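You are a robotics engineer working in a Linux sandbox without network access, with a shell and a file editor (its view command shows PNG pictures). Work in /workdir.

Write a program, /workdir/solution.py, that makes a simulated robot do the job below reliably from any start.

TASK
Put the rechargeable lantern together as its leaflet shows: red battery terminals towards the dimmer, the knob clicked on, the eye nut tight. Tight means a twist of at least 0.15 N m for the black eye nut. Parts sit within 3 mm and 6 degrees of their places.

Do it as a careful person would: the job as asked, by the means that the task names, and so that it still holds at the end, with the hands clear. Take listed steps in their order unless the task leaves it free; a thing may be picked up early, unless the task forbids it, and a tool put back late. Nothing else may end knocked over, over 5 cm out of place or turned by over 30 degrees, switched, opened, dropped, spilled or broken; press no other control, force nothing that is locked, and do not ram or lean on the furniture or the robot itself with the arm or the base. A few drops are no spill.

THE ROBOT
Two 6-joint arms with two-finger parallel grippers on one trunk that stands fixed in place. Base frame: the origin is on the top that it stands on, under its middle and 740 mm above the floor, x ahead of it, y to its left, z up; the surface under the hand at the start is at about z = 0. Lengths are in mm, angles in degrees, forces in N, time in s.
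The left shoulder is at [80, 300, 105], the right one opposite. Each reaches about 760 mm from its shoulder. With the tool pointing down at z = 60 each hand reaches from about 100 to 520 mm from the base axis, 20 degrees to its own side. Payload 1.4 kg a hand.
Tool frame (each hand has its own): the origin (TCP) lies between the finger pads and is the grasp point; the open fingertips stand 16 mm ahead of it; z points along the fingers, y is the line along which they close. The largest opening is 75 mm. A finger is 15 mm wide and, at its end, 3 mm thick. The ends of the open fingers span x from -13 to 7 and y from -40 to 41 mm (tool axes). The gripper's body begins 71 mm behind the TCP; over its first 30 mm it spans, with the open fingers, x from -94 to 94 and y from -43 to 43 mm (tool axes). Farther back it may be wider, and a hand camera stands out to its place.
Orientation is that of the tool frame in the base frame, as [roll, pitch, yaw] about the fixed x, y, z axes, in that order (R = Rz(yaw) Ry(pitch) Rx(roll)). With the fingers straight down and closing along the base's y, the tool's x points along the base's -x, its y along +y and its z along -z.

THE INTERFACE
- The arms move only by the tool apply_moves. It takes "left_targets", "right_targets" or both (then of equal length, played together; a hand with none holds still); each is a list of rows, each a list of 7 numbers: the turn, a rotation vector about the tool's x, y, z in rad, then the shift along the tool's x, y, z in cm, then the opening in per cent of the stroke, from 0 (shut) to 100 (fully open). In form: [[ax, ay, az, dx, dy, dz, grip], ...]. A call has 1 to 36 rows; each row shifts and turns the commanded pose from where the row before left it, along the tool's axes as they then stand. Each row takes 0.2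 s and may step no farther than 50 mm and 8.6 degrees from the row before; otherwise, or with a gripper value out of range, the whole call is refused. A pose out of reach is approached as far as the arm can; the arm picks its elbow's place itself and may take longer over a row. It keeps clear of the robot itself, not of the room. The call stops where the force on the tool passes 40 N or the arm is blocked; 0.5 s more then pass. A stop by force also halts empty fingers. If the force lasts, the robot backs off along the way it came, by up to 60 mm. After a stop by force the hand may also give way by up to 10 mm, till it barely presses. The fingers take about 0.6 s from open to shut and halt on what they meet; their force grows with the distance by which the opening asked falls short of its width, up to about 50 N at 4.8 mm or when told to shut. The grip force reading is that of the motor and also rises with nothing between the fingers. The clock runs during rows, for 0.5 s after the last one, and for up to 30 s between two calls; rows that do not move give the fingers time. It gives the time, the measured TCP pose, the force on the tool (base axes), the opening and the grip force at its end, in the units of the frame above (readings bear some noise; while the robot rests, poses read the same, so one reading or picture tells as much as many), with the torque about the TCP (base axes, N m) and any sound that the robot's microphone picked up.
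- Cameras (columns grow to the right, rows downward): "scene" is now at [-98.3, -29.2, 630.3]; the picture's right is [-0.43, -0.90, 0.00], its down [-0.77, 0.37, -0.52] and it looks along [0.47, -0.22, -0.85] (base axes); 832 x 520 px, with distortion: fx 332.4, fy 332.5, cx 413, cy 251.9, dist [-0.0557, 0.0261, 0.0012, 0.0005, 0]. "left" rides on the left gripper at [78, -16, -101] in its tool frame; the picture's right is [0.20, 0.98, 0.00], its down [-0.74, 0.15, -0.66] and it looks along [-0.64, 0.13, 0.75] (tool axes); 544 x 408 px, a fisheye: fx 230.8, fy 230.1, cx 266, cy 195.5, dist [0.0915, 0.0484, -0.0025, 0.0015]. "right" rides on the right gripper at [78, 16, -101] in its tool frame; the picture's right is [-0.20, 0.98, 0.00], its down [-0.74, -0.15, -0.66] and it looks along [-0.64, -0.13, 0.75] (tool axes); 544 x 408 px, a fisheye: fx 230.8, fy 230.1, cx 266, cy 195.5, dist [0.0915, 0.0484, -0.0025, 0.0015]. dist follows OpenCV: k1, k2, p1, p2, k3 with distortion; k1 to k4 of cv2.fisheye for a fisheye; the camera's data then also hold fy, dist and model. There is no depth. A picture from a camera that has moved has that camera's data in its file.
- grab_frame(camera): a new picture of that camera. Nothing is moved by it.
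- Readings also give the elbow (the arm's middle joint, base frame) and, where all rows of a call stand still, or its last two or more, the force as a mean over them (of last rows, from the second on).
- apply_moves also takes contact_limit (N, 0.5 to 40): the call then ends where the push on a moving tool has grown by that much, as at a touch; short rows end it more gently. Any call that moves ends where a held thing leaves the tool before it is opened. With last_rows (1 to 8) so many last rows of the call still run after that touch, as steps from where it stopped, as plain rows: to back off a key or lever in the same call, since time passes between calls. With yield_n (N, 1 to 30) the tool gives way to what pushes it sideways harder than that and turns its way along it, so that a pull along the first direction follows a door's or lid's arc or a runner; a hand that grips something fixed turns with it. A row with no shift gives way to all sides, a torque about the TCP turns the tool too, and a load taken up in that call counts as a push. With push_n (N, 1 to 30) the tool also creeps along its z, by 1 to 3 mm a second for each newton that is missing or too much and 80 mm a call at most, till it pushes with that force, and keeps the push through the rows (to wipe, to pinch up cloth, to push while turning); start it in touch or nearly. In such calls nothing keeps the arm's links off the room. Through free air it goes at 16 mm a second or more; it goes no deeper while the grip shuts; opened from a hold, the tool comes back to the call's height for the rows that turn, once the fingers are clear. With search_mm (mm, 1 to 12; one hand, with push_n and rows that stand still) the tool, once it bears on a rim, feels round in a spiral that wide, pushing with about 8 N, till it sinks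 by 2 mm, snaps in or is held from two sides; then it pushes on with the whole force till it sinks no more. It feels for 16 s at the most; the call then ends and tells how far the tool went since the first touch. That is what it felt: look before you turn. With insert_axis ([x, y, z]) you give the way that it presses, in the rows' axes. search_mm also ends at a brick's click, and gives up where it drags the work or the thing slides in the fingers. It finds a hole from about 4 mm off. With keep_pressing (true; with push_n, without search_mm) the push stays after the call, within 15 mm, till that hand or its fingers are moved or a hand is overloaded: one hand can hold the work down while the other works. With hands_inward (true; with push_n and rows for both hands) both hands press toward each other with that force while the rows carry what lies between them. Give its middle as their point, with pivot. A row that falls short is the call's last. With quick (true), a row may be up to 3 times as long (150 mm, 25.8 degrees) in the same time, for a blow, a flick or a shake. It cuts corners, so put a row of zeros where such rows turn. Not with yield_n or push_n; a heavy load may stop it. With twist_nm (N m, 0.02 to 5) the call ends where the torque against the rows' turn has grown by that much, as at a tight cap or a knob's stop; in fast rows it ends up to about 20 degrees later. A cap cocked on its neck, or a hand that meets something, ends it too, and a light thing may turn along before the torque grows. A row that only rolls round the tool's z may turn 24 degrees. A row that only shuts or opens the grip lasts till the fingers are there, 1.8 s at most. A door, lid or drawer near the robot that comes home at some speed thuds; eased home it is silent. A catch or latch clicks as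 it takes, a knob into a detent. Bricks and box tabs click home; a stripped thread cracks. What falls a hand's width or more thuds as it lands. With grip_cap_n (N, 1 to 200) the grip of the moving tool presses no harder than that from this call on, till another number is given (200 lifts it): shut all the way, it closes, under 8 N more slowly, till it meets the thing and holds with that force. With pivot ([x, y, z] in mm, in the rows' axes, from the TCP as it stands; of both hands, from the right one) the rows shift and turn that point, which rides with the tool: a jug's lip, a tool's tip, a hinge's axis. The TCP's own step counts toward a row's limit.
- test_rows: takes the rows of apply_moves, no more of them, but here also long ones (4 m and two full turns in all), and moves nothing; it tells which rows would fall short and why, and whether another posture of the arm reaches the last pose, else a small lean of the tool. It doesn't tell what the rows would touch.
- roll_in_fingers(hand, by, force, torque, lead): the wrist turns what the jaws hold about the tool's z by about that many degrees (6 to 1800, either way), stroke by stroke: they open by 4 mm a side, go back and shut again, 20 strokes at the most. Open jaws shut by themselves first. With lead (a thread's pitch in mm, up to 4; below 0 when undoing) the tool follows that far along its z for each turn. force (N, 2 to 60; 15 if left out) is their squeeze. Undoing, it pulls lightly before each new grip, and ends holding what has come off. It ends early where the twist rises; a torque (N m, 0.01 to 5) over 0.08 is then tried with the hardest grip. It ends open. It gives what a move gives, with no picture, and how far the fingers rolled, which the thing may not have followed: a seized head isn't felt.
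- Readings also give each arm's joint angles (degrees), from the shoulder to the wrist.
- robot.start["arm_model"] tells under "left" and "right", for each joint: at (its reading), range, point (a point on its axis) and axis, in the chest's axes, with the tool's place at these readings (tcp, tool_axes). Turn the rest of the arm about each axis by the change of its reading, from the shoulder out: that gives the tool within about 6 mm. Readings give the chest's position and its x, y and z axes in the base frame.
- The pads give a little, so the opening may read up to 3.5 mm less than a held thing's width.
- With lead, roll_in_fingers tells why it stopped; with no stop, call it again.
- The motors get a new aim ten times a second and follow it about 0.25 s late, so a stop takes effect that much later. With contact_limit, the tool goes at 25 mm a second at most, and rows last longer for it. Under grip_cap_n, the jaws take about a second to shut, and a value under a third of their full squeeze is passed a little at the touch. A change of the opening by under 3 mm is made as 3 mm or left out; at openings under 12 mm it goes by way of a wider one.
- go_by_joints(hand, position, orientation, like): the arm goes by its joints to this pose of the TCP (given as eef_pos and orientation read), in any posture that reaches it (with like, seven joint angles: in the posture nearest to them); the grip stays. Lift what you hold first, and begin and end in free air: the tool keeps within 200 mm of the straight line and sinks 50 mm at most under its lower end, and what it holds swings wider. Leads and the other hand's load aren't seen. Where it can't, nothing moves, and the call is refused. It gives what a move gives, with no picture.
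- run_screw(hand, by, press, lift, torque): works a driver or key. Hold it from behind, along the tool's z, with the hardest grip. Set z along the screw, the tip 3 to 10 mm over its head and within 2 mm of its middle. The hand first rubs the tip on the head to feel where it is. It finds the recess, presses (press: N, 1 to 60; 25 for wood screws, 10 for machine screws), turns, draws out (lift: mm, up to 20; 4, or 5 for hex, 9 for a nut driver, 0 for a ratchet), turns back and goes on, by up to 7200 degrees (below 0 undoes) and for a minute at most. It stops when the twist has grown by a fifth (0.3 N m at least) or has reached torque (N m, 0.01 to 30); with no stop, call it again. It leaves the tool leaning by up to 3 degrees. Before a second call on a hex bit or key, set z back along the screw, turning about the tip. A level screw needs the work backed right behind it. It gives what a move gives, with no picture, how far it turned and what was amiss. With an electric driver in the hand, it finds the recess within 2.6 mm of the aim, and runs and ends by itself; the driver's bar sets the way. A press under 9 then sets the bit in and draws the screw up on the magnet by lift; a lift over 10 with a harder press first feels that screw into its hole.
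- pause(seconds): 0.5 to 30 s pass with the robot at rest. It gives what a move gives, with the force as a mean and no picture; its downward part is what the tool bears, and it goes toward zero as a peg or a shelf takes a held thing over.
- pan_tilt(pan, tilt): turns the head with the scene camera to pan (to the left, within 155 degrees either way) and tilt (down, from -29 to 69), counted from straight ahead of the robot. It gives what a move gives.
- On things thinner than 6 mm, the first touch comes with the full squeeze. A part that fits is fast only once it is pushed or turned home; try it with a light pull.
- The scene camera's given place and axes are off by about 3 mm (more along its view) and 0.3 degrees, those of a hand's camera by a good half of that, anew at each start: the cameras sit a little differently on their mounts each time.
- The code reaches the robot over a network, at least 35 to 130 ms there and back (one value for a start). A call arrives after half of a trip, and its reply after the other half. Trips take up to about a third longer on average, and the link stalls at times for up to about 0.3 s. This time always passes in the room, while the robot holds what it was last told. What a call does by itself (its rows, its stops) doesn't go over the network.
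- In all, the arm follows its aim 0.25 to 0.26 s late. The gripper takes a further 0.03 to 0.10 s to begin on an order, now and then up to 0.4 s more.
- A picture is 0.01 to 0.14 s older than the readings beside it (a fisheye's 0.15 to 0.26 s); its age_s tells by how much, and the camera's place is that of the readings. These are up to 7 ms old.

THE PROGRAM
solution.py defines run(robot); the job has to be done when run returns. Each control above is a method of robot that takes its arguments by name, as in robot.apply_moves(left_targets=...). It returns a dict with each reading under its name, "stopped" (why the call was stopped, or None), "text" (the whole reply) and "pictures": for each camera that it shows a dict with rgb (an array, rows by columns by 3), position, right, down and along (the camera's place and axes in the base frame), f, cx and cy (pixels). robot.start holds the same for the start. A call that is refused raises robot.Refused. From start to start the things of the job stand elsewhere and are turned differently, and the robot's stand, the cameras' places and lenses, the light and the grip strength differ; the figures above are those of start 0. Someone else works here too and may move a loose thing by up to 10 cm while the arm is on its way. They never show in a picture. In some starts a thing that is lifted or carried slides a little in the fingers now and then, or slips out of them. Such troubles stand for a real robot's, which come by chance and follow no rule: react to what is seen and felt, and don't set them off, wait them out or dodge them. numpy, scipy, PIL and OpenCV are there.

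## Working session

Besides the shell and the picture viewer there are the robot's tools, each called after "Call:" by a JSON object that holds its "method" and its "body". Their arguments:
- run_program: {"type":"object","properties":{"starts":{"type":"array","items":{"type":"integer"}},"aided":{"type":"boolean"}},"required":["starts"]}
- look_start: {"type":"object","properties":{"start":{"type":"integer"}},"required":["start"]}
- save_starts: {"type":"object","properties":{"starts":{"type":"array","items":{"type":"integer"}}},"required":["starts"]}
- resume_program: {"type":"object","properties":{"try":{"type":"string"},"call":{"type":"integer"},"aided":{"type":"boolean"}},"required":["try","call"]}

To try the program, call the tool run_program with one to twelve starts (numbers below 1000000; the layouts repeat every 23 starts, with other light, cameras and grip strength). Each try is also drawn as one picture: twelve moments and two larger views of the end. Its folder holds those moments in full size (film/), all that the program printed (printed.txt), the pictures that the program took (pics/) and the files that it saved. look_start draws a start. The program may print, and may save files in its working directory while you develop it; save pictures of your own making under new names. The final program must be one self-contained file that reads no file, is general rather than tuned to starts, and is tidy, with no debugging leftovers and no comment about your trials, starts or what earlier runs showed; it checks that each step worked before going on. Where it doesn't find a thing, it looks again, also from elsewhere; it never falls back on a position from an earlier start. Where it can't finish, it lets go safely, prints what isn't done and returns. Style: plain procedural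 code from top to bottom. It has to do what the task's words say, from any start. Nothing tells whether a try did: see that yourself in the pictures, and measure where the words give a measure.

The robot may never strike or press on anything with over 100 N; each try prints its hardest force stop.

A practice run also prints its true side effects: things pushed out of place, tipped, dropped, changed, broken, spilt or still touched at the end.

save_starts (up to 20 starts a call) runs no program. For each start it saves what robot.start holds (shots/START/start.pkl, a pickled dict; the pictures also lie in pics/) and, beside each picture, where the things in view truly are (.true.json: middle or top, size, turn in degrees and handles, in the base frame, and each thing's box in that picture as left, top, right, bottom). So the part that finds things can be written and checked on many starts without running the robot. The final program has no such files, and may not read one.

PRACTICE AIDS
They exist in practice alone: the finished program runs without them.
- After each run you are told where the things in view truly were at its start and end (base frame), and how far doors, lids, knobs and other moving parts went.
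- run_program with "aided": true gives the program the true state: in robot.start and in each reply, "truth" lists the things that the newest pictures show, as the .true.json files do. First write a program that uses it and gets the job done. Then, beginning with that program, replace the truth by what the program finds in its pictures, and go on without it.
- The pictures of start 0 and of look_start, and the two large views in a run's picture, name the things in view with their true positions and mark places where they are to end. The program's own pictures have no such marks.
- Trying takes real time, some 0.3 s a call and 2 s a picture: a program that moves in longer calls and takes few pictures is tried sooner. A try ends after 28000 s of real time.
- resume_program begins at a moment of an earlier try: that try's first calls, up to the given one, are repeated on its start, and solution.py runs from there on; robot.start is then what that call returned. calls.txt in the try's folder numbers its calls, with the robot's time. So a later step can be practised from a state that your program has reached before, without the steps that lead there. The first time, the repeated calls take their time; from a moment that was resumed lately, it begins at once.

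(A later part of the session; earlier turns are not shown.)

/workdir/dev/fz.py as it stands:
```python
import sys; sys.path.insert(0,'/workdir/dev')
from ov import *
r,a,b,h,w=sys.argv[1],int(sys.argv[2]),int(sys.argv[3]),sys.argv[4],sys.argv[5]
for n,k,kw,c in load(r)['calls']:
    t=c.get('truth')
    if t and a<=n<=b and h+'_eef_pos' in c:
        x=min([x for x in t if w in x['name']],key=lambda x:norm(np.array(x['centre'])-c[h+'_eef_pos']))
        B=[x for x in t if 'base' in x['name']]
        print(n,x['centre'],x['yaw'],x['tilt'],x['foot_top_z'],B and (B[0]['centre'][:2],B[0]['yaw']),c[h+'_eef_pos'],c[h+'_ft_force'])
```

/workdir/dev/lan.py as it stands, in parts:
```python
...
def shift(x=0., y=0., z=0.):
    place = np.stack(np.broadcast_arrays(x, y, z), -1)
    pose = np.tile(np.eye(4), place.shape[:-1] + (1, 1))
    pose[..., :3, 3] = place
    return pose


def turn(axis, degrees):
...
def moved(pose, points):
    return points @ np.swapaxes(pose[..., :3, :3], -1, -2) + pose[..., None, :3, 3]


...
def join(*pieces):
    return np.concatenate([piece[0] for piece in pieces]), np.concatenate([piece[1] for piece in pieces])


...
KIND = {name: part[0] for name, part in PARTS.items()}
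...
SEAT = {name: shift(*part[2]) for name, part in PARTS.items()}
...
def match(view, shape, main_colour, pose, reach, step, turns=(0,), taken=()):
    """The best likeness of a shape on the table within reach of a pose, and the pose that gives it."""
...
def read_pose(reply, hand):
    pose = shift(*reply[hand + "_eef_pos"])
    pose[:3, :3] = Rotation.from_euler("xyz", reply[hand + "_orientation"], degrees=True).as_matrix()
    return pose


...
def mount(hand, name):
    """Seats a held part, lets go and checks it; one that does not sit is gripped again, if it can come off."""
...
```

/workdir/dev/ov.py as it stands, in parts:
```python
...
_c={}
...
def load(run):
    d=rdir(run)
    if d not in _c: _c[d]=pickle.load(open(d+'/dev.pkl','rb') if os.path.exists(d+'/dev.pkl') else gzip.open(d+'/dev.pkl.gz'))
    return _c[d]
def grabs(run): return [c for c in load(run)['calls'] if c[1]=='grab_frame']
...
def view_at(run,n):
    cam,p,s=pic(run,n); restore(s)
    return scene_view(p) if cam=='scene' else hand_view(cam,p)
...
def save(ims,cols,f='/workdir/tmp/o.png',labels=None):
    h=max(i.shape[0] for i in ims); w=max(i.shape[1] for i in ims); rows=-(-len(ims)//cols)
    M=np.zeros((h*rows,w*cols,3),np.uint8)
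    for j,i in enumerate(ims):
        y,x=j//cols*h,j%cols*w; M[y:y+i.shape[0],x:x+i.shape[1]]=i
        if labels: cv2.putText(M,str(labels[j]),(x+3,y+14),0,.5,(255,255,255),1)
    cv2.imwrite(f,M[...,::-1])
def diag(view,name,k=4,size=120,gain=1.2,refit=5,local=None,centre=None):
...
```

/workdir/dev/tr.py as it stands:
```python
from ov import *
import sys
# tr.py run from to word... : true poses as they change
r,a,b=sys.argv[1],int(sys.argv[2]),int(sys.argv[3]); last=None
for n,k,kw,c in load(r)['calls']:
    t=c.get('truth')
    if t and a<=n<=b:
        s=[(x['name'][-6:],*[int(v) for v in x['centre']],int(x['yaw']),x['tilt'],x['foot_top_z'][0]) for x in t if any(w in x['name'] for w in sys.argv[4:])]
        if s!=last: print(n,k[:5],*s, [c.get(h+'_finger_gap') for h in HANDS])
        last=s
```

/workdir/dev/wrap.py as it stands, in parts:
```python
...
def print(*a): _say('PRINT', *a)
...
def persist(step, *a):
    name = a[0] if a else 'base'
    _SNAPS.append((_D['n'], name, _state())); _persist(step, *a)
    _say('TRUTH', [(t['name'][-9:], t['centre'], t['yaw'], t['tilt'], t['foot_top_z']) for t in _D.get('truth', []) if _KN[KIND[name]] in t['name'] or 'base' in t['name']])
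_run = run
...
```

View /workdir/tmp/o.png

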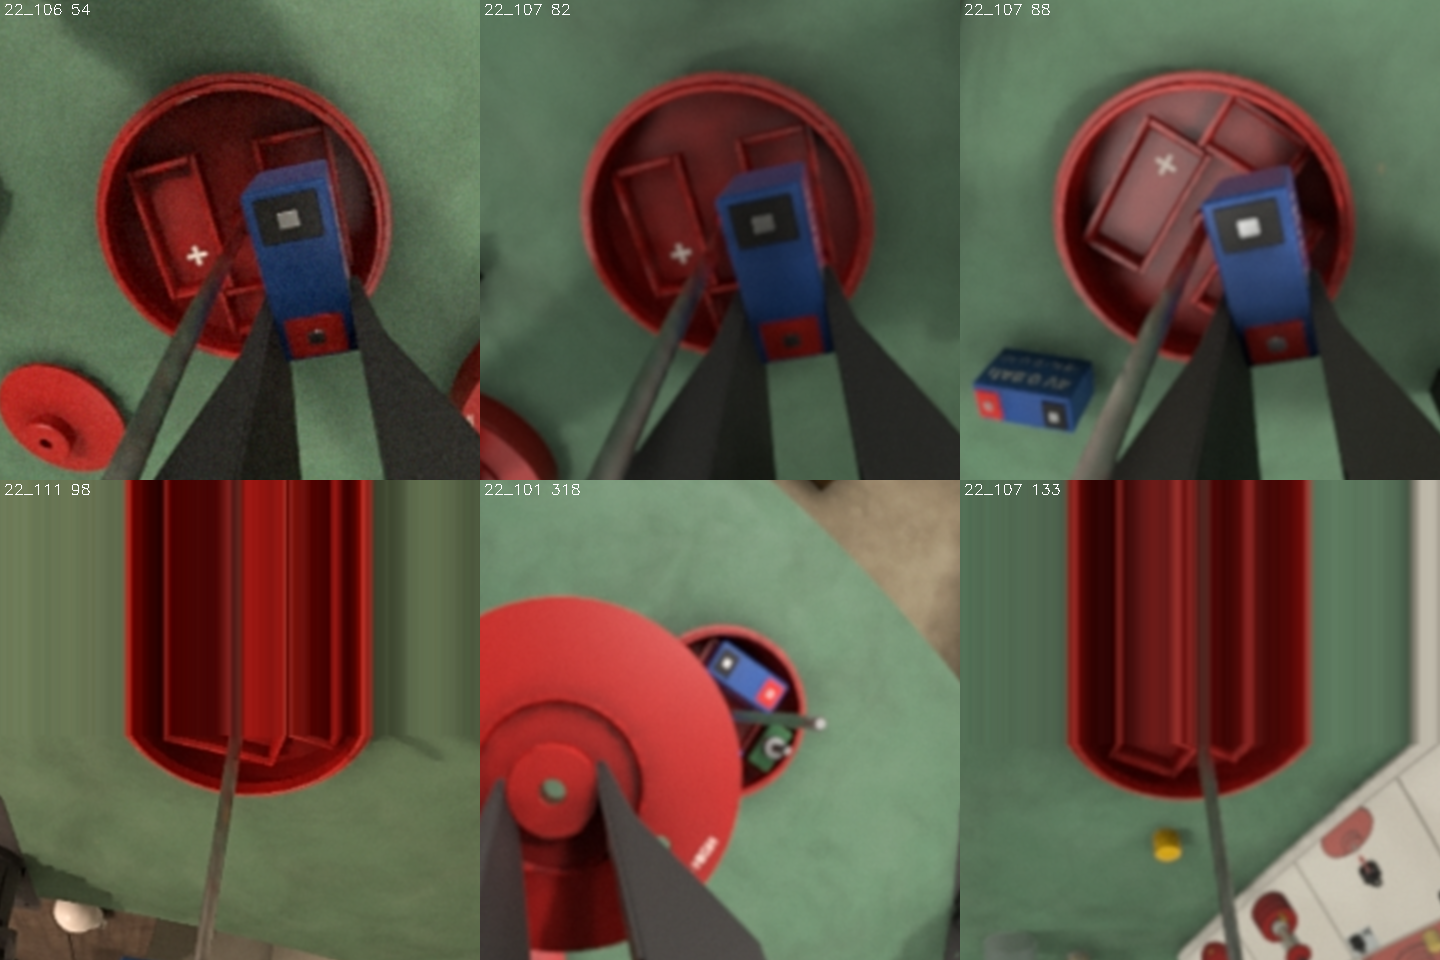

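```bash
cd /workdir/dev; python3 tr.py 22_47 370 390 reflector; echo; ./lg 22_100 440 590 | grep -v -E "plan_part|^\[ *[0-9]*\] ->|settle" | cut -c1-190 | head -60; python3 tr.py 22_100 440 500 switch | cut -c1-100
```

```text
370 apply ('r ring', 437, -316, 7, 83, 0, 0.0) [15.8, 22.5]
384 apply ('r ring', 497, -325, 7, 81, 0, 0.0) [56.8, 22.5]

[ 447] refine(right,dimmer,6) -> True q0.82 s3 <372.9,2.9,-0.0,99>
[ 448] set_gap(right,0){'grip_cap_n': 35} gap 14.9 force 36.1
[ 450] check_hold(right,dimmer) -> right q0.82 s3 held [-4.6 0.01 43.06] mid [374.96 4.12 81.58] yaw 99 tilt 0.7 TRUE [368.0, 3.0, 81.0] 115.0 3
[ 450] mount(right,dimmer)
[ 453] check_hold(right,dimmer) -> right q0.90 s24 d[-1.38 1.04 -2.16 2.44 -0.04 15.21] held [-5.9 -1.44 45.03] mid [ 290.61 -342.85 72.58] yaw -179 tilt 2.4 TRUE [278.0,
[ 454] refine(right,first battery) -> True q0.92 s1 d[ 0.11 0.06 -0.25 0. -0.07 0.03] [25.74 3.26 2.97] tilt [0.67 0.24]
[ 454] refine(right,second battery) -> True q0.88 s3 d[ 0.08 0.07 -0.78 -0.05 0.05 0.01] [-25.55 3.26 3.36] tilt [0.19 0.04]
[ 456] line_up(right,dimmer,0.0)
[ 459] check_hold(right,dimmer) -> right q0.63 s2 d[-0.21 -0.11 0.25 0.14 0.41 0.42] held [-6.1 -1.32 44.75] mid [ 291. -342.22 45.22] yaw 166 tilt 0.2 TRUE [278.0, -340.
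[ 459] refine(right,base) -> True q0.74 s0 <281.1,-379.1,0.1,166>
[ 460] push_in(right,dimmer,<292.4,-343.2,49.1,170>)
[ 460] feel_in(right,dimmer,<292.4,-343.2,49.1,170>,10,0.4,1.2)
[ 469] press_home(right,13) z 51.0
[ 471] check_hold(right,dimmer) -> right q0.65 s9 d[-0.15 0.4 0.6 -0.26 -0.19 0.6 ] held [-6.12 -1.7 44.12] mid [ 295.41 -344.78 33.58] yaw 166 tilt 0.9 TRUE [282.0, -342
[ 471] refine(right,base) -> True q0.67 s2 <281.0,-379.1,0.1,166>
[ 471] let_go(right)
[ 477] sits(right,dimmer) -> True q0.64 s2 d[ 0.57 -1.31 0.37 -1.31 2.16 -1.49] [ -0. -38. 4.] tilt [-0. 0.]
[ 477] refine(right,dimmer,5) -> True q0.59 s5 d[ 0.72 -0.71 0.17 -0.08 0.21 -0.72] [ 0.72 -38.71 4.17] tilt [0.21 0.08]
[ 477] refine(right,first battery) -> True q0.95 s1 d[ 0.02 0.02 -0.12 -0.05 -0. 0.01] [25.75 3.27 2.88] tilt [0.67 0.29]
[ 477] refine(right,second battery) -> True q0.87 s0 d[-0.03 0.06 -0.07 -0.03 0. -0.05] [-25.57 3.36 3.28] tilt [0.19 0.09]
[ 477] TRUTH [('tern base', [269.0, -377.0, 79.0], 165.0, 0, [0.0, 159.0]), ('er switch', [285.0, -342.0, 35.0], 165.0, 20, [4.0, 65.0])]
[ 480] pick(right,deck,(0,18,13))
[ 489] refine(right,deck,6) -> True q0.98 s3 <324.8,-197.7,-0.0,160>
[ 490] set_gap(right,0){'grip_cap_n': 35} gap 26.7 force 34.2
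[ 492] check_hold(right,deck) -> right q0.93 s1 d[-0.14 0.7 -0.25 -0.05 0.1 -0.02] held [-13.88 0.33 38.65] mid [ 324.52 -197.65 69.96] yaw 160 tilt 0.2 TRUE [315.0, -198
[ 492] mount(right,deck)
[ 495] check_hold(right,deck) -> right q0.87 s1 d[-0. 0.03 -0.05 0.22 -0.25 -0.04] held [-13.89 0.34 38.7 ] mid [ 379.16 -324.81 178.2 ] yaw 167 tilt 1.1 TRUE [367.0, -32
[ 496] refine(right,first battery) -> True q0.64 s13 d[ 0.05 0.05 0.35 -0.04 0.14 -0.08] [25.81 3.32 3.24] tilt [0.81 0.33]
[ 498] line_up(right,deck,0.0)
[ 500] check_hold(right,deck) -> right q0.98 s0 d[ 0. 0. -0.02 0.01 -0.01 0.04] held [-13.92 0.37 38.72] mid [ 281.63 -378.05 161.4 ] yaw 167 tilt 0.2 TRUE [269.0, -377.0
[ 500] refine(right,base) -> False None <281.2,-378.7,0.1,166>
[ 501] push_in(right,deck,<278.2,-372.0,64.6,-62>)
[ 501] feel_in(right,deck,<278.2,-372.0,64.6,-62>,113,0.5,0)
[ 506] feel_in(right,deck,<278.2,-372.0,64.6,-62>,13,0.1,2)
[ 586] TROUBLE in feel_in the right hand cannot reach that far
[ 586] TROUBLE in push_in the right hand cannot reach that far
[ 586] TROUBLE in seat the right hand cannot reach that far
[ 586] TROUBLE in mount the right hand cannot reach that far
[ 586] TROUBLE in place_part the right hand cannot reach that far
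[ 586] PRINT Trying again: the right hand cannot reach that far.
[ 586] recover()
[ 588] put_down(right,deck,<360.0,-200.0,0.0,160>)
440 apply ('switch', 365, 1, 27, 99, 0, 0.0) [27.7, 74.9]
448 apply ('switch', 366, 1, 27, 114, 3, 0.0) [14.9, 74.9]
449 apply ('switch', 368, 3, 81, 115, 3, 54.0) [14.9, 74.9]
452 apply ('switch', 278, -340, 76, -179, 3, 49.0) [14.9, 74.9]
456 apply ('switch', 280, -342, 82, 166, 2, 54.0) [14.9, 74.9]
457 apply ('switch', 276, -341, 52, 166, 1, 24.0) [14.9, 74.9]
458 apply ('switch', 278, -340, 49, 166, 1, 22.0) [14.9, 74.9]
460 apply ('switch', 279, -340, 48, 166, 1, 21.0) [14.9, 74.9]
461 apply ('switch', 277, -340, 45, 166, 1, 18.0) [14.9, 74.9]
462 apply ('switch', 278, -340, 44, 166, 1, 17.0) [14.9, 74.9]
463 apply ('switch', 278, -340, 42, 166, 1, 14.0) [14.9, 74.9]
464 apply ('switch', 278, -340, 41, 166, 1, 14.0) [14.9, 74.9]
465 apply ('switch', 279, -342, 39, 168, 9, 10.0) [12.5, 74.9]
467 apply ('switch', 281, -342, 38, 168, 12, 8.0) [12.5, 74.9]
468 apply ('switch', 282, -342, 37, 167, 14, 7.0) [12.5, 74.9]
473 apply ('switch', 285, -342, 35, 165, 20, 4.0) [18.8, 74.9]
```

```bash
cd /workdir/dev; grep -h -E "plan_part\(dimmer" -A1 ../runs/022*/log.txt | grep -- '->' | sed 's/  */ /g'; grep -E "sits\(" ../runs/022*/log.txt | sed 's/.*start//; s/log.txt://; s/  */ /g; s/\] \[.*/]/' | sort -t, -k2,2 -s | cut -c1-120 | awk '{print}' | sed 's/sits(right,//; s/sits(left,//' | grep -E "dimmer|battery"; python3 - <<'E'
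import sys; sys.path.insert(0,'/workdir/dev')
from ov import *
ims=[];lab=[]
for r,n in (('22_100',450),('22_100',459),('22_100',471),('22_100',477)):
    v=view_at(r,n); ims.append(diag(v,'dimmer',3,125,refit=0)); lab.append(f'{n}')
save(ims,4,labels=lab)
E
```

```text
[ 439] -> (right,(2,14,2),None) tilt 10
[ 207] -> (left,(1,9,9),<320.0,-100.0,0.0,0>) tilt -15
[ 237] -> (right,(1,4,27),None) tilt -40
[ 157] -> (right,(1,4,27),None) tilt -40
[ 283] -> (left,(1,4,9),None) tilt -40
[ 307] -> (left,(1,4,9),None) tilt -40
[ 287] -> (right,(1,4,27),None) tilt -40
[ 507] -> (right,(1,4,27),None) tilt -40
[ 526] -> (left,(1,10,9),<260.0,560.0,0.0,40>) tilt -10
[ 549] -> (left,(2,11,30),None) tilt -5
[ 213] -> (right,(0,11,18),<160.0,0.0,0.0,0>) tilt -5
[ 238] -> (right,(1,4,27),None) tilt -40
[ 171] -> (left,(0,11,0),<140.0,0.0,0.0,0>) tilt -5
[ 193] -> (left,(0,11,0),<140.0,0.0,0.0,0>) tilt -5
[ 221] -> (right,(1,4,27),None) tilt -40
100/[ 477] dimmer) -> True q0.64 s2 d[ 0.57 -1.31 0.37 -1.31 2.16 -1.49]
106/[ 444] dimmer) -> True q0.68 s2 d[ 0.65 -1.53 0.39 -0.81 0.99 0.24]
47/[ 262] dimmer) -> True q0.74 s2 d[ 0.52 1.12 0.71 2.72 -1.58 -0.93]
103/[ 208] dimmer) -> True q0.78 s1 d[ 0.24 0.82 0.32 0.14 0.26 -1.41]
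108/[ 546] dimmer) -> True q0.82 s3 d[ 1.49 0.59 -0.11 -1.7 -2.23 -0.61]
112/[ 316] dimmer) -> True q0.84 s3 d[ 1.22 0.93 0.43 2.47 -2.35 -1.3 ]
111/[ 598] dimmer) -> True q0.87 s1 d[-0.72 0.28 0.4 0.29 1.44 1.75]
101/[ 280] dimmer) -> True q0.87 s3 d[ 0.51 1.35 1.06 2.72 -1.38 -0.21]
111/[ 174] first battery) -> True q0.66 s0 d[ 0.25 -0.03 -0.62 0.29 0.4 -0.79]
108/[ 238] first battery) -> True q0.83 s1 d[ 0.31 -0.7 -0.42 1.11 -0.24 0.4 ]
102/[ 124] first battery) -> True q0.84 s1 d[ 0.32 0.16 -1.14 -0.3 -0.65 -0.52]
106/[ 222] first battery) -> True q0.84 s1 d[-1.47 0.3 -0.46 0.31 1.27 0.07]
112/[ 124] first battery) -> True q0.88 s0 d[ 0.35 -0.16 -0.52 -0.74 0.11 0.57]
47/[ 88] first battery) -> True q0.88 s1 d[ 0.84 -0.61 -1.28 -0.54 -1.07 -0.37]
105/[ 529] first battery) -> True q0.91 s1 d[ 0.04 -0.31 -1.05 -0.42 -1.49 0.27]
103/[ 82] first battery) -> True q0.91 s1 d[ 0.82 0.35 -0.84 -0.62 -0.37 0.03]
101/[ 142] first battery) -> True q0.91 s1 d[-0.25 0.76 -0.84 1.51 -0.62 0.31]
104/[ 104] first battery) -> True q0.93 s1 d[ 0.82 -0.11 -1.02 -0.28 -1.8 -0.03]
100/[ 389] first battery) -> True q0.94 s1 d[-0.69 0.47 -1.2 -0.12 1.44 0.06]
111/[ 520] second battery) -> True q0.73 s2 d[-0.26 1.86 -1.58 1.09 -0.82 0.28]
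103/[ 154] second battery) -> True q0.74 s1 d[-0.67 0.35 -1.67 -0.22 -1.44 -0.52]
108/[ 284] second battery) -> True q0.90 s1 d[ 0.5 0.09 -1.87 -0.05 -0.49 -0.1 ]
47/[ 168] second battery) -> True q0.90 s2 d[-1.39 -0.84 0.66 -0.36 2.18 0.35]
101/[ 188] second battery) -> True q0.94 s1 d[-0.72 -0.17 -0.79 -1.53 1.39 0.28]
112/[ 210] second battery) -> True q0.94 s2 d[ 0.11 -0.59 -1.27 -2.15 1.28 0.16]
106/[ 280] second battery) -> True q0.96 s1 d[ 0.71 -0.11 -1.13 -1. 1.14 0.17]
100/[ 436] second battery) -> True q0.97 s0 d[ 0.4 0.24 -0.83 0.07 0.49 0.09]
```

View /workdir/tmp/o.png

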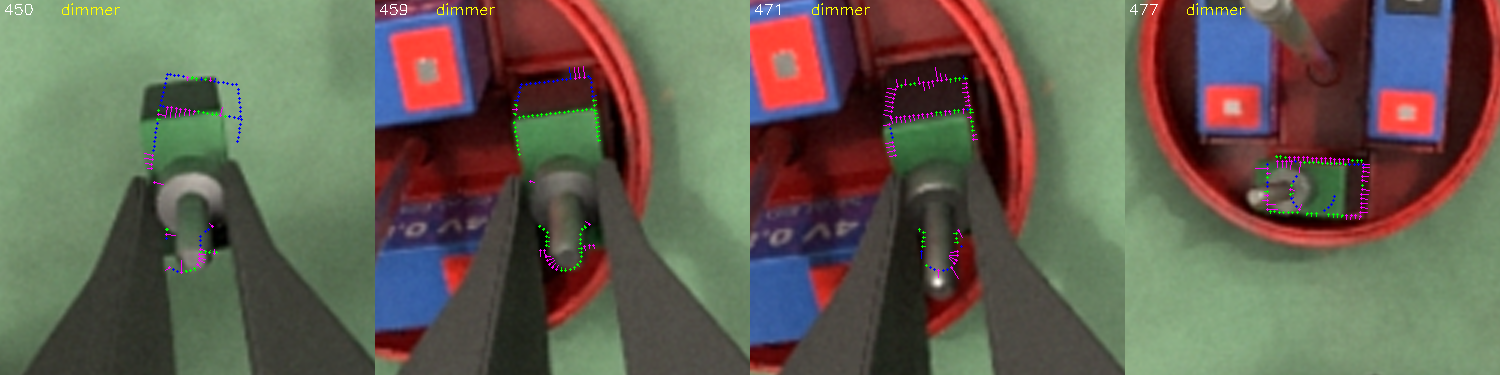

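```bash
cd /workdir/dev; cat > ph.py <<'E'
import sys,re,glob
# calls spent per phase
for d in sorted(glob.glob(f'/workdir/runs/{int(sys.argv[1]):03d}_*')):
    L=open(d+'/log.txt').read().split('\n'); out=[]; 
    for i,l in enumerate(L):
        m=re.match(r'\[ *(\d+)\]( +)(feel_in|tighten)\((?:\w+,([\w ]+),<.*>,([\d.]+))?',l)
        if m:
            dep=len(m[2]); e=None
            for l2 in L[i+1:]:
                m2=re.match(r'\[ *(\d+)\]( +)',l2)
                if m2 and len(m2[2])<=dep: e=int(m2[1]); break
            if e and (e-int(m[1])>22 ): out.append(f"{m[1]}:{(m[4] or 'tighten')[:9]}@{m[5] or ''}={e-int(m[1])}")
    print(d[-3:],' '.join(out))
E
python3 ph.py 22; ./lg 22_108 296 330 | cut -c1-220 | grep -E "check_hold|set_gap|line_up|feel|refine"; python3 fz.py 22_108 305 335 right switch | cut -c1-150 | awk 'NR%2==0'
```

```text
100 95:first bat@10=75 174:first bat@10=76 255:first bat@10=76 506:deck@13=80 627:deck@13=81 748:deck@13=81 872:deck@13=81 996:deck@13=80 1124:deck@13=81 1248:deck@13=60 1352:deck@13=60 1455:deck@13=46
101 
102 
103 315:knob@9=33 395:reflector@11=75 474:reflector@11=76 557:reflector@11=80 994:tighten@=256
104 
105 91:first bat@10=75 171:first bat@10=76 254:first bat@10=77
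106 342:dimmer@10=75
107 217:first bat@10=75 300:first bat@10=75 383:first bat@10=75 498:first bat@10=75 581:first bat@10=75 662:first bat@10=95 798:first bat@10=75 877:first bat@10=75 959:first bat@10=76 1078:first bat@10=75 1158:first bat@10=76 1240:first bat@10=75 1355:first bat@10=76 1435:first bat@10=66
108 96:first bat@10=76 179:first bat@10=44 331:dimmer@10=75 412:dimmer@10=75 590:deck@113=75 672:deck@113=40 1027:tighten@=253
111 277:second ba@10=76 361:second ba@10=76 442:second ba@10=63 976:tighten@=263
112 260:dimmer@10=41 486:reflector@11=41 730:tighten@=267
t47 118:second ba@10=35 632:tighten@=245
[ 296] set_gap(right,0){'grip_cap_n': 35} gap 29.2 force 33.1
[ 298] check_hold(right,dimmer) -> right q0.87 s3 d[-0.4 -0.41 0.38 -0.24 0.66 0.45] held [17.69 0.4 27.32] mid [211.74 -10.17 80.21] yaw 7 tilt 0.8 TRUE [214.0, -8.0, 79
[ 301] check_hold(right,dimmer) -> right q0.89 s4 d[ 0.2 0.19 -0.22 -0.63 0.1 -0.66] held [17.69 0.21 27.62] mid [327.61 -79.37 191.05] yaw 22 tilt 0.9 TRUE [329.0, -75.0
[ 302] refine(right,first battery) -> True q0.68 s10 d[ 0.12 0.07 0.21 -0.14 -0.22 -0.12] [26.27 2.73 3.55] tilt [-0.22 -1.19]
[ 302] refine(right,second battery) -> True q0.90 s4 d[-0.06 0.12 0.19 -0.2 0.02 -0. ] [-25.71 3.45 2.74] tilt [-0.37 0.04]
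[ 304] line_up(right,dimmer,0.0)
[ 306] check_hold(right,dimmer) -> right q0.79 s0 d[ 0.09 0.16 0.03 -0.05 -0.02 0.09] held [17.53 0.13 27.74] mid [376.78 -79.61 45.34] yaw 23 tilt 0.3 TRUE [381.0, -78.0
[ 306] refine(right,base) -> True q0.83 s4 <362.6,-44.8,0.0,22>
[ 310] feel_in(right,dimmer,<378.9,-84.6,36.4,-67>,10,0.4,1.2)
[ 321] check_hold(right,dimmer) -> right q0.88 s3 d[ 0.46 1.5 0.37 11. -1.14 -5.01] held [16.21 -0.36 28.46] mid [378.6 -82.44 31.13] yaw 18 tilt 11.2 TRUE [380.0, -76.0,
[ 321] refine(right,base) -> True q0.82 s1 <362.6,-44.8,0.0,22>
[ 322] line_up(right,dimmer,0.0)
[ 327] check_hold(right,dimmer) -> right q0.69 s7 d[ 0.15 1.99 -1.02 -8.25 -0. 2.37] held [15.02 -0.7 30.32] mid [376.02 -74.05 47.16] yaw 25 tilt 7.9 TRUE [381.0, -73.0,
[ 327] refine(right,base) -> False q0.37 s12 <362.6,-44.8,0.0,22>
307 [381.0, -78.0, 45.0] 23.0 1 [18.0, 72.0] ([365.0, -41.0], 23.0) [380.8, -77.9, 53.2] [2.1, 1.1, 0.4]
309 [377.0, -77.0, 43.0] 23.0 1 [16.0, 71.0] ([365.0, -41.0], 23.0) [378.5, -78.3, 51.2] [-0.1, 0.9, -0.1]
311 [380.0, -77.0, 42.0] 24.0 1 [15.0, 69.0] ([365.0, -41.0], 23.0) [380.5, -77.7, 49.9] [0.3, -0.2, 1.5]
313 [380.0, -77.0, 37.0] 24.0 1 [9.0, 64.0] ([365.0, -41.0], 23.0) [380.2, -77.2, 44.3] [0.0, 1.0, 0.5]
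315 [380.0, -76.0, 31.0] 24.0 1 [4.0, 58.0] ([365.0, -41.0], 23.0) [380.3, -77.3, 39.0] [0.7, -1.2, 2.8]
317 [380.0, -76.0, 31.0] 24.0 1 [4.0, 58.0] ([365.0, -41.0], 23.0) [380.3, -78.2, 37.4] [-2.0, 0.0, 7.4]
319 [380.0, -76.0, 31.0] 24.0 1 [4.0, 58.0] ([365.0, -41.0], 23.0) [379.8, -76.6, 39.1] [-0.9, -0.9, 0.8]
322 [379.0, -76.0, 41.0] 24.0 1 [14.0, 68.0] ([365.0, -41.0], 23.0) [379.3, -76.6, 49.8] [0.8, -0.5, -1.8]
324 [381.0, -74.0, 49.0] 28.0 9 [20.0, 77.0] ([363.0, -35.0], 23.0) [380.7, -71.7, 56.3] [3.3, -2.8, 4.7]
326 [381.0, -73.0, 49.0] 28.0 10 [21.0, 77.0] ([362.0, -34.0], 23.0) [379.5, -71.8, 56.4] [2.5, -4.3, 5.9]
329 [377.0, -78.0, 42.0] 27.0 3 [15.0, 70.0] ([362.0, -41.0], 21.0) [378.2, -79.9, 50.5] [-2.0, 0.4, -1.2]
331 [379.0, -78.0, 44.0] 26.0 2 [16.0, 72.0] ([362.0, -41.0], 21.0) [380.9, -79.4, 52.3] [-0.6, 0.0, -0.8]
333 [380.0, -78.0, 41.0] 26.0 2 [14.0, 69.0] ([362.0, -41.0], 21.0) [381.5, -79.2, 49.1] [0.5, 0.8, 3.1]
335 [380.0, -78.0, 42.0] 27.0 2 [14.0, 69.0] ([362.0, -41.0], 21.0) [380.5, -80.2, 49.3] [-3.9, -0.3, 0.6]
```

```bash
cd /workdir/dev; cat > lu.py <<'E'
from ov import *
import re
KN=dict(base='lantern base', battery='battery', dimmer='switch', deck='deck', knob='knob', reflector='reflector', column='column', globe='globe', hood='hood', nut='eye nut')
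rows=[]
for d in sorted(glob.glob(f'/workdir/runs/{int(sys.argv[1]):03d}_*')):
    Ls=open(d+'/log.txt').read().split('\n'); calls=load(d)['calls']; by={c[0]:c for c in calls}; done=set()
    for i,l in enumerate(Ls):
        if 'mount(' in l: done=set()
        m=re.match(r'\[ *(\d+)\]( +)push_in\((\w+),([\w ]+),',l)
        if not m or m[4] in done: continue
        n,dep,h,name=int(m[1]),len(m[2]),m[3],m[4]; e=None; done.add(name)
        for l2 in Ls[i+1:]:
            m2=re.match(r'\[ *(\d+)\]( +)',l2)
            if m2 and len(m2[2])<=dep: e=int(m2[1]); break
        errs=[]
        for k in (n,n+1,n+2):
            c=by.get(k); t=c and c[3].get('truth')
            if not t or h+'_eef_pos' not in c[3]: continue
            P=[x for x in t if KN[KIND[name]] in x['name']]; B=[x for x in t if 'lantern base' in x['name']]
            if not P or not B: continue
            p=min(P,key=lambda x:norm(np.array(x['centre'])-c[3][h+'_eef_pos'])); b=B[0]
            T=read_pose(c[3],h); Bp=shift(*b['centre'][:2])@turn(Z,b['yaw'])@SEAT[name]
            dd=np.array(p['centre'][:2])-Bp[:2,3]; y=T[:2,1]/norm(T[:2,1]); x=np.array([-y[1],y[0]])
            errs.append([dd@x,dd@y,(p['yaw']-b['yaw']+90)%180-90 if KIND[name] in('battery','dimmer','deck') else 0,p['tilt'],np.degrees(np.arcsin(T[2,0]))])
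        if errs and (len(sys.argv)<3 or KIND[name] in sys.argv[2:]): rows.append((KIND[name],d[-3:],n,h[0],np.mean(errs,0).round(1).tolist(),(e or 0)-n))
    _c.clear() if False else None
import ov
for r in sorted(rows): print(*r)
E
python3 lu.py 22 | grep -v -E "^(battery 107|deck 100)"
```

```text
battery 100 95 r [-11.9, 46.4, 48.0, 0.0, 14.1] 75
battery 100 369 r [-0.4, -0.5, 0.0, 1.0, 13.1] 13
battery 100 417 r [0.8, 0.4, 0.0, 1.7, 13.3] 12
battery 101 123 r [-0.2, -0.1, 0.0, 2.7, 35.4] 12
battery 101 168 r [-0.0, -0.5, 0.0, 1.0, 5.2] 13
battery 102 97 r [0.3, -1.2, 0.0, 0.3, 15.4] 20
battery 103 63 r [-0.1, 0.3, 0.0, 1.7, -4.0] 12
battery 103 134 r [1.1, 0.5, -1.0, 4.0, -52.2] 13
battery 104 85 r [0.8, 0.5, 0.0, 1.0, 33.5] 12
battery 105 91 r [1.6, -0.8, 0.0, 0.3, 9.0] 75
battery 105 509 r [-0.0, -0.5, 0.0, 0.0, 8.5] 13
battery 106 202 r [-1.0, -0.3, 0.0, 0.3, 22.5] 13
battery 106 260 r [-0.5, 0.4, 0.3, 5.0, 42.9] 13
battery 108 96 r [1.8, 1.0, 0.0, 3.0, 18.9] 76
battery 108 265 r [0.3, 0.0, 0.0, 0.0, 8.1] 12
battery 111 151 l [1.0, 0.5, -2.0, 0.7, -50.6] 16
battery 111 277 r [-0.1, -2.6, 7.0, 3.0, -48.7] 76
battery 112 104 r [0.8, 0.8, 0.7, 1.0, 11.1] 13
battery 112 177 r [-0.9, 1.2, 0.0, 3.0, 5.6] 26
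battery t47 65 r [0.5, 0.0, 0.0, 0.0, 14.3] 16
battery t47 118 r [0.1, -1.4, 0.0, 2.0, 35.0] 43
column 103 720 r [-0.6, -0.8, 0.0, 1.7, -22.5] 20
column 106 636 r [2.3, 0.5, 0.0, 1.0, -24.2] 19
column 108 854 r [-0.2, 1.4, 0.0, 2.0, -24.7] 19
column 111 785 l [-2.0, -2.1, 0.0, 1.0, -25.1] 27
column 112 559 r [-0.5, -0.9, 0.0, 2.0, -18.0] 17
column t47 459 r [7.7, 0.2, 0.0, 4.0, -40.0] 29
deck 103 260 r [-1.9, 1.0, 0.0, 0.0, 20.3] 22
deck 106 472 l [-1.7, 1.0, -1.0, 0.7, 30.1] 36
deck 108 590 l [2.7, 1.4, -0.7, 0.0, 41.1] 75
deck 111 628 l [1.7, 0.1, 1.0, 0.0, 37.7] 23
deck 112 369 r [-1.6, 1.5, 0.0, 1.0, 30.3] 25
deck t47 295 r [-0.8, 0.6, -0.3, 1.0, 30.8] 24
dimmer 100 460 r [2.1, 0.7, 1.0, 1.0, 13.4] 10
dimmer 101 262 r [0.0, 0.1, 0.0, 0.3, -40.2] 11
dimmer 103 183 r [-0.0, -0.2, 0.0, 1.3, -44.1] 18
dimmer 106 342 l [1.0, -0.8, 0.0, 1.0, -44.5] 75
dimmer 108 310 r [1.0, 1.0, 0.7, 1.0, -42.2] 10
dimmer 108 529 r [0.1, -0.1, 1.0, 1.0, -42.2] 10
dimmer 111 575 l [2.3, -0.7, 1.0, 1.0, -2.5] 16
dimmer 112 260 r [1.4, -0.4, 0.0, 2.0, -35.1] 49
dimmer t47 244 r [2.1, 0.4, 1.0, 0.0, -41.3] 11
globe 103 825 r [0.3, -0.7, 0.0, 1.0, -29.2] 7
globe 106 686 r [2.4, -0.3, 0.0, 0.3, -24.8] 6
globe 108 910 r [-0.8, 0.5, 0.0, 0.7, -30.2] 20
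globe 111 854 r [1.8, 0.7, 0.0, 1.0, -24.2] 6
globe 112 612 r [1.0, -0.3, 0.0, 1.0, -22.0] 7
globe t47 525 r [0.4, -0.3, 0.0, 1.0, -26.3] 7
hood 103 924 r [0.4, -1.6, 0.0, 0.0, -18.2] 13
hood 106 726 r [1.6, 1.2, 0.0, 0.7, -14.9] 14
hood 108 962 r [-1.3, 1.3, 0.0, 1.0, -20.0] 14
hood 111 900 r [-0.1, 0.5, 0.0, 0.0, -13.8] 15
hood 112 655 r [1.8, 1.8, 0.0, 0.3, -29.5] 16
hood t47 567 r [0.8, -0.9, 0.0, 0.3, -25.6] 15
knob 103 315 r [-0.2, 2.5, 0.0, 0.3, 14.7] 41
knob 106 546 l [1.3, -0.1, 0.0, 0.0, 3.2] 10
knob 108 766 r [-1.2, 0.5, 0.0, 0.3, 25.5] 11
knob 111 687 l [2.1, -1.9, 0.0, 1.0, -2.0] 17
knob 112 436 r [1.8, 0.6, 0.0, 1.0, 30.6] 16
knob t47 359 r [0.6, -0.1, 0.0, 1.0, 20.4] 11
reflector 103 395 r [0.2, 1.3, 0.0, 1.0, 21.3] 75
reflector 103 681 r [-0.8, 1.1, 0.0, 2.0, 20.1] 5
reflector 106 597 r [-0.1, 0.7, 0.0, 1.3, 26.7] 6
reflector 108 816 r [-1.8, 0.3, 0.0, 0.3, 22.0] 5
reflector 111 742 l [0.0, 0.7, 0.0, 1.0, 19.3] 14
reflector 112 486 r [0.7, 2.0, 0.0, 1.0, 21.2] 41
reflector t47 414 r [-1.0, 1.0, 0.0, 1.0, 21.0] 4
```

```bash
cd /workdir/dev; cat > rel.py <<'E'
from ov import *
# rel.py run from to hand name [step]: true part pose relative to its seat (base axes), base pose, force in base-part axes
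KN=dict(base='lantern base', battery='battery', dimmer='switch', deck='deck', knob='knob', reflector='reflector', column='column', globe='globe', hood='hood', nut='eye nut')
r,a,b,h,name=sys.argv[1],int(sys.argv[2]),int(sys.argv[3]),sys.argv[4],sys.argv[5].replace('_',' '); st=int(sys.argv[6]) if len(sys.argv)>6 else 1; B=None
for n,k,kw,c in load(r)['calls']:
    t=c.get('truth')
    if t: B=([x for x in t if 'lantern base' in x['name']] or [B])[0]
    if t and a<=n<=b and h+'_eef_pos' in c and (n-a)%st==0:
        P=[x for x in t if KN[KIND[name]] in x['name']]
        if not P: continue
        x=min(P,key=lambda x:norm(np.array(x['centre'])-c[h+'_eef_pos']))
        F=shift(*B['centre'][:2])@turn(Z,B['yaw'])@SEAT[name]
        d=moved(inv(F),np.array([x['centre'],c[h+'_eef_pos']]))
        print(n,'d',d[0,:2].round(1),'foot',x['foot_top_z'][0]-SEAT[name][2,3],'yaw',int((x['yaw']-B['yaw']+180)%360-180),'tilt',x['tilt'],'base',[int(v) for v in B['centre'][:2]],int(B['yaw']),'hand',d[1].round(1),'F',(F[:3,:3].T@c[h+'_ft_force']).round().astype(int))
E
python3 rel.py 22_105 92 166 right first_battery 2 | sed 's/  */ /g'
```

```text
92 d [-2. -0.9] foot 11.5 yaw 0 tilt 0 base [308, -117] -50 hand [-2.6 1. 47.6] F [0 0 0]
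94 d [-2. -0.9] foot 9.5 yaw 0 tilt 1 base [308, -117] -50 hand [-2.3 1.4 45.3] F [-1 0 3]
96 d [-1.9 -2.3] foot 9.5 yaw 1 tilt 1 base [308, -117] -50 hand [-2.8 -0.5 44.9] F [-3 -2 4]
98 d [-0.5 -2.2] foot 9.5 yaw 0 tilt 0 base [308, -117] -50 hand [-2.4 0.7 45.2] F [0 1 4]
100 d [-0.5 -2.2] foot 9.5 yaw -1 tilt 1 base [308, -117] -50 hand [-3. 0.6 45.3] F [0 0 3]
102 d [-1.8 -3.7] foot 9.5 yaw 1 tilt 1 base [308, -117] -50 hand [-4.1 -0.7 45.1] F [-1 -2 2]
104 d [-1.9 -2.3] foot 9.5 yaw 0 tilt 1 base [308, -117] -50 hand [-2.3 -0.1 45.2] F [0 2 4]
106 d [ 0. -0.] foot 9.5 yaw -2 tilt 0 base [308, -117] -50 hand [-2.3 2.3 46.1] F [1 3 4]
108 d [-1.2 -3. ] foot 9.5 yaw 1 tilt 1 base [308, -117] -50 hand [-3.7 -0.6 45.2] F [0 0 5]
110 d [-1.2 -3. ] foot 9.5 yaw 1 tilt 1 base [308, -117] -50 hand [-3.2 -0.4 45.4] F [0 0 4]
112 d [-2.7 -1.7] foot 9.5 yaw -2 tilt 0 base [308, -117] -50 hand [-4.5 0.9 45.3] F [0 0 3]
114 d [-2.4 -4.5] foot 9.5 yaw 0 tilt 1 base [308, -117] -50 hand [-3.1 -2.3 45.3] F [-2 0 3]
116 d [ 0.1 -1.4] foot 9.5 yaw 2 tilt 1 base [308, -117] -50 hand [-2.1 1.8 45.2] F [0 2 6]
118 d [-1.3 -1.5] foot 9.5 yaw -2 tilt 0 base [308, -117] -50 hand [-3.3 1.5 45.5] F [1 2 6]
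120 d [-1.2 -3. ] foot 9.5 yaw -1 tilt 1 base [308, -117] -50 hand [-2.1 -0.6 45.1] F [-2 0 4]
122 d [-1.2 -3. ] foot 9.5 yaw 3 tilt 1 base [308, -117] -50 hand [-3.9 0.6 44.9] F [0 1 5]
124 d [-1.2 -3. ] foot 9.5 yaw 0 tilt 1 base [308, -117] -50 hand [-2.3 -0.6 45.1] F [-1 1 5]
126 d [-1.3 -1.5] foot 9.5 yaw -3 tilt 1 base [308, -117] -50 hand [-2. 0.6 45.1] F [-2 -1 4]
128 d [-2.4 -4.5] foot 9.5 yaw 2 tilt 1 base [308, -117] -50 hand [-4.7 -1.1 44.9] F [0 1 4]
130 d [-1.2 -3. ] foot 9.5 yaw 2 tilt 1 base [308, -117] -50 hand [-1.8 -0.8 45. ] F [-1 0 3]
132 d [ 0. -0.] foot 9.5 yaw -4 tilt 1 base [308, -117] -50 hand [-2.5 2.2 45.4] F [0 1 4]
134 d [-1.8 -3.7] foot 9.5 yaw 1 tilt 1 base [308, -117] -50 hand [-4.1 -0.4 45.2] F [2 2 5]
136 d [ 0.2 -2.8] foot 9.5 yaw 3 tilt 1 base [308, -117] -50 hand [-2. 0.7 44.8] F [0 1 4]
138 d [-1.9 -2.3] foot 9.5 yaw -3 tilt 1 base [308, -117] -50 hand [-4.1 0. 45.3] F [ 0 -1 4]
140 d [-1.7 -5.1] foot 9.5 yaw -2 tilt 1 base [308, -117] -50 hand [-1.9 -2.7 44.8] F [-2 0 4]
142 d [ 0.9 -2.1] foot 8.5 yaw 4 tilt 1 base [308, -117] -50 hand [-1.4 0.6 44.6] F [0 1 4]
144 d [-3.2 -3.8] foot 9.5 yaw -1 tilt 1 base [308, -117] -50 hand [-4. -1. 45.2] F [-1 1 7]
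146 d [ 0.4 -4.2] foot 9.5 yaw -3 tilt 1 base [308, -117] -50 hand [-1.7 -2.1 45.1] F [0 1 4]
148 d [-0.6 -0.8] foot 9.5 yaw 4 tilt 1 base [308, -117] -50 hand [-3. 2. 45.1] F [1 1 5]
150 d [-1.8 -3.7] foot 9.5 yaw 1 tilt 0 base [308, -117] -50 hand [-2.9 -1.3 44.9] F [-1 1 4]
152 d [ 0.2 -2.8] foot 9.5 yaw -5 tilt 1 base [308, -117] -50 hand [-0.8 -0.8 45.5] F [-1 -1 3]
154 d [-2.4 -4.5] foot 9.5 yaw 1 tilt 1 base [308, -117] -50 hand [-4.9 -0.7 45. ] F [ 0 -2 5]
156 d [-0.4 -3.6] foot 9.5 yaw 3 tilt 0 base [308, -117] -50 hand [-1. -0.9 45.1] F [-2 0 5]
158 d [-0.5 -2.2] foot 9.5 yaw -4 tilt 1 base [308, -117] -50 hand [-2.5 0.5 45.1] F [0 0 4]
160 d [-2.3 -5.9] foot 9.5 yaw -1 tilt 1 base [308, -117] -50 hand [-4.5 -2.9 45. ] F [0 0 5]
162 d [ 1.8 -4.1] foot 9.5 yaw 5 tilt 1 base [308, -117] -50 hand [-0.4 -0.6 44.6] F [ 0 -1 4]
164 d [-1.3 -1.5] foot 9.5 yaw -2 tilt 1 base [308, -117] -50 hand [-3.5 1.5 44.9] F [1 2 7]
166 d [-0.5 -2.2] foot 9.5 yaw -3 tilt 0 base [308, -117] -50 hand [-1.3 -0.1 45.4] F [1 3 8]
```

```bash
cd /workdir/dev; SKIP='park\(|^ |travel|sight.*(deck|hood|globe|column|knob|nut|refl|dimm|second)' ./lg 22_105 76 98 | cut -c1-230; python3 - <<'E'
import sys; sys.path.insert(0,'/workdir/dev')
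from ov import *
ims=[];lab=[]
for r,n in (('22_105',89),('22_105',170)):
    g=[c[0] for c in grabs(r)]; n=min(g,key=lambda m:abs(m-n))
    v=view_at(r,n); ims.append(diag(v,'base',3,245,refit=4,centre=(0,0,20))); lab.append(f'{n}'); ims.append(diag(v,'first battery',5,147,refit=4)); lab.append(f'{n}')
save(ims[:2],2,labels=lab)
E
```

```text
[ 76] refine(right,first battery,6) -> True q0.92 s2 <342.1,-459.2,0.0,10>
[ 77] set_gap(right,0){'grip_cap_n': 35} gap 49.5 force 34.1
[ 79] check_hold(right,first battery) -> right q0.92 s1 d[-0.62 0.31 0.21 0.19 0.07 0.05] held [-1.34 0.31 35.38] mid [ 342.01 -459.04 69.27] yaw 10 tilt 0.3 TRUE [358.0,
[ 79] -> True 
[ 79] mount(right,first battery)
[ 79] seat(right,first battery)
[ 79] approach_seat(right,first battery)
[ 82] check_hold(right,first battery) -> right q0.69 s0 d[-0.11 -0.04 -0.04 -0.03 0.01 -0.19] held [-1.24 0.27 35.44] mid [ 316.1 -137.37 65.74] yaw -51 tilt 1.1 TRUE [32
[ 82] look(right,base)
[ 83] sight(right,base) -> True m0.93 q0.88 s3 <297.3,-118.1,-0.0,-51>
[ 83] -> True 
[ 85] -> 0.0 
[ 85] line_up(right,first battery,0.0)
[ 86] settle(right,<318.8,-140.3,54.6,129>,2,[-1, 0, 35]) err [-0.48 0.13 -0.27] [ 0.25 0.05 -0.28]
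[ 87] check_hold(right,first battery) -> right q0.81 s0 d[ 0.09 0.05 0.06 0.03 -0.09 -0. ] held [-1.42 0.39 35.35] mid [ 315.11 -136.3 37.16] yaw -51 tilt 0.2 TRUE [326.0
[ 87] refine(right,base) -> True q0.87 s1 <297.2,-118.1,-0.0,-51>
[ 91] settle(right,<318.8,-140.3,52.5,129>,0.8,[-1, 0, 35]) err [-0.71 -0.2 -0.07] [ 0.19 -0.04 -0.07]
[ 91] -> <318.8,-140.3,39.5,129> 
[ 91] push_in(right,first battery,<318.8,-140.3,39.5,129>)
[ 91] feel_in(right,first battery,<318.8,-140.3,39.5,129>,10,0.3,0.9)
[ 91] sink(right,<318.8,-140.3,39.5,129>,13){'slack': 5} -> True h 12.9
[ 92] glide(right,<318.8,-140.3,49.9,129>,4){'free': False} err [-0.85 -0.17 -0.2 ] [0.06 0.16 0.14]
[ 93] glide(right,<318.8,-140.3,47.4,129>,4){'free': False} err [-1.16 0.5 0.54] [ 0.21 0.17 -0.16]
[ 94] glide(right,<318.8,-140.3,44.9,129>,4){'free': False} err [-0.39 -0.08 2.52] [0.08 0.17 0.04]
[ 94] sink(right,<318.8,-140.3,39.5,129>,4,2.5) -> False h 7.9
[ 96] glide(right,<318.9,-139.9,44.4,130>,4){'free': False} err [-2.31 -1.32 2.82] [0.33 0.3 0.29]
[ 98] glide(right,<318.4,-140.7,44.2,128>,4){'free': False} err [-0.62 -0.08 3.19] [ 0.16 -0.05 -0.45]
```

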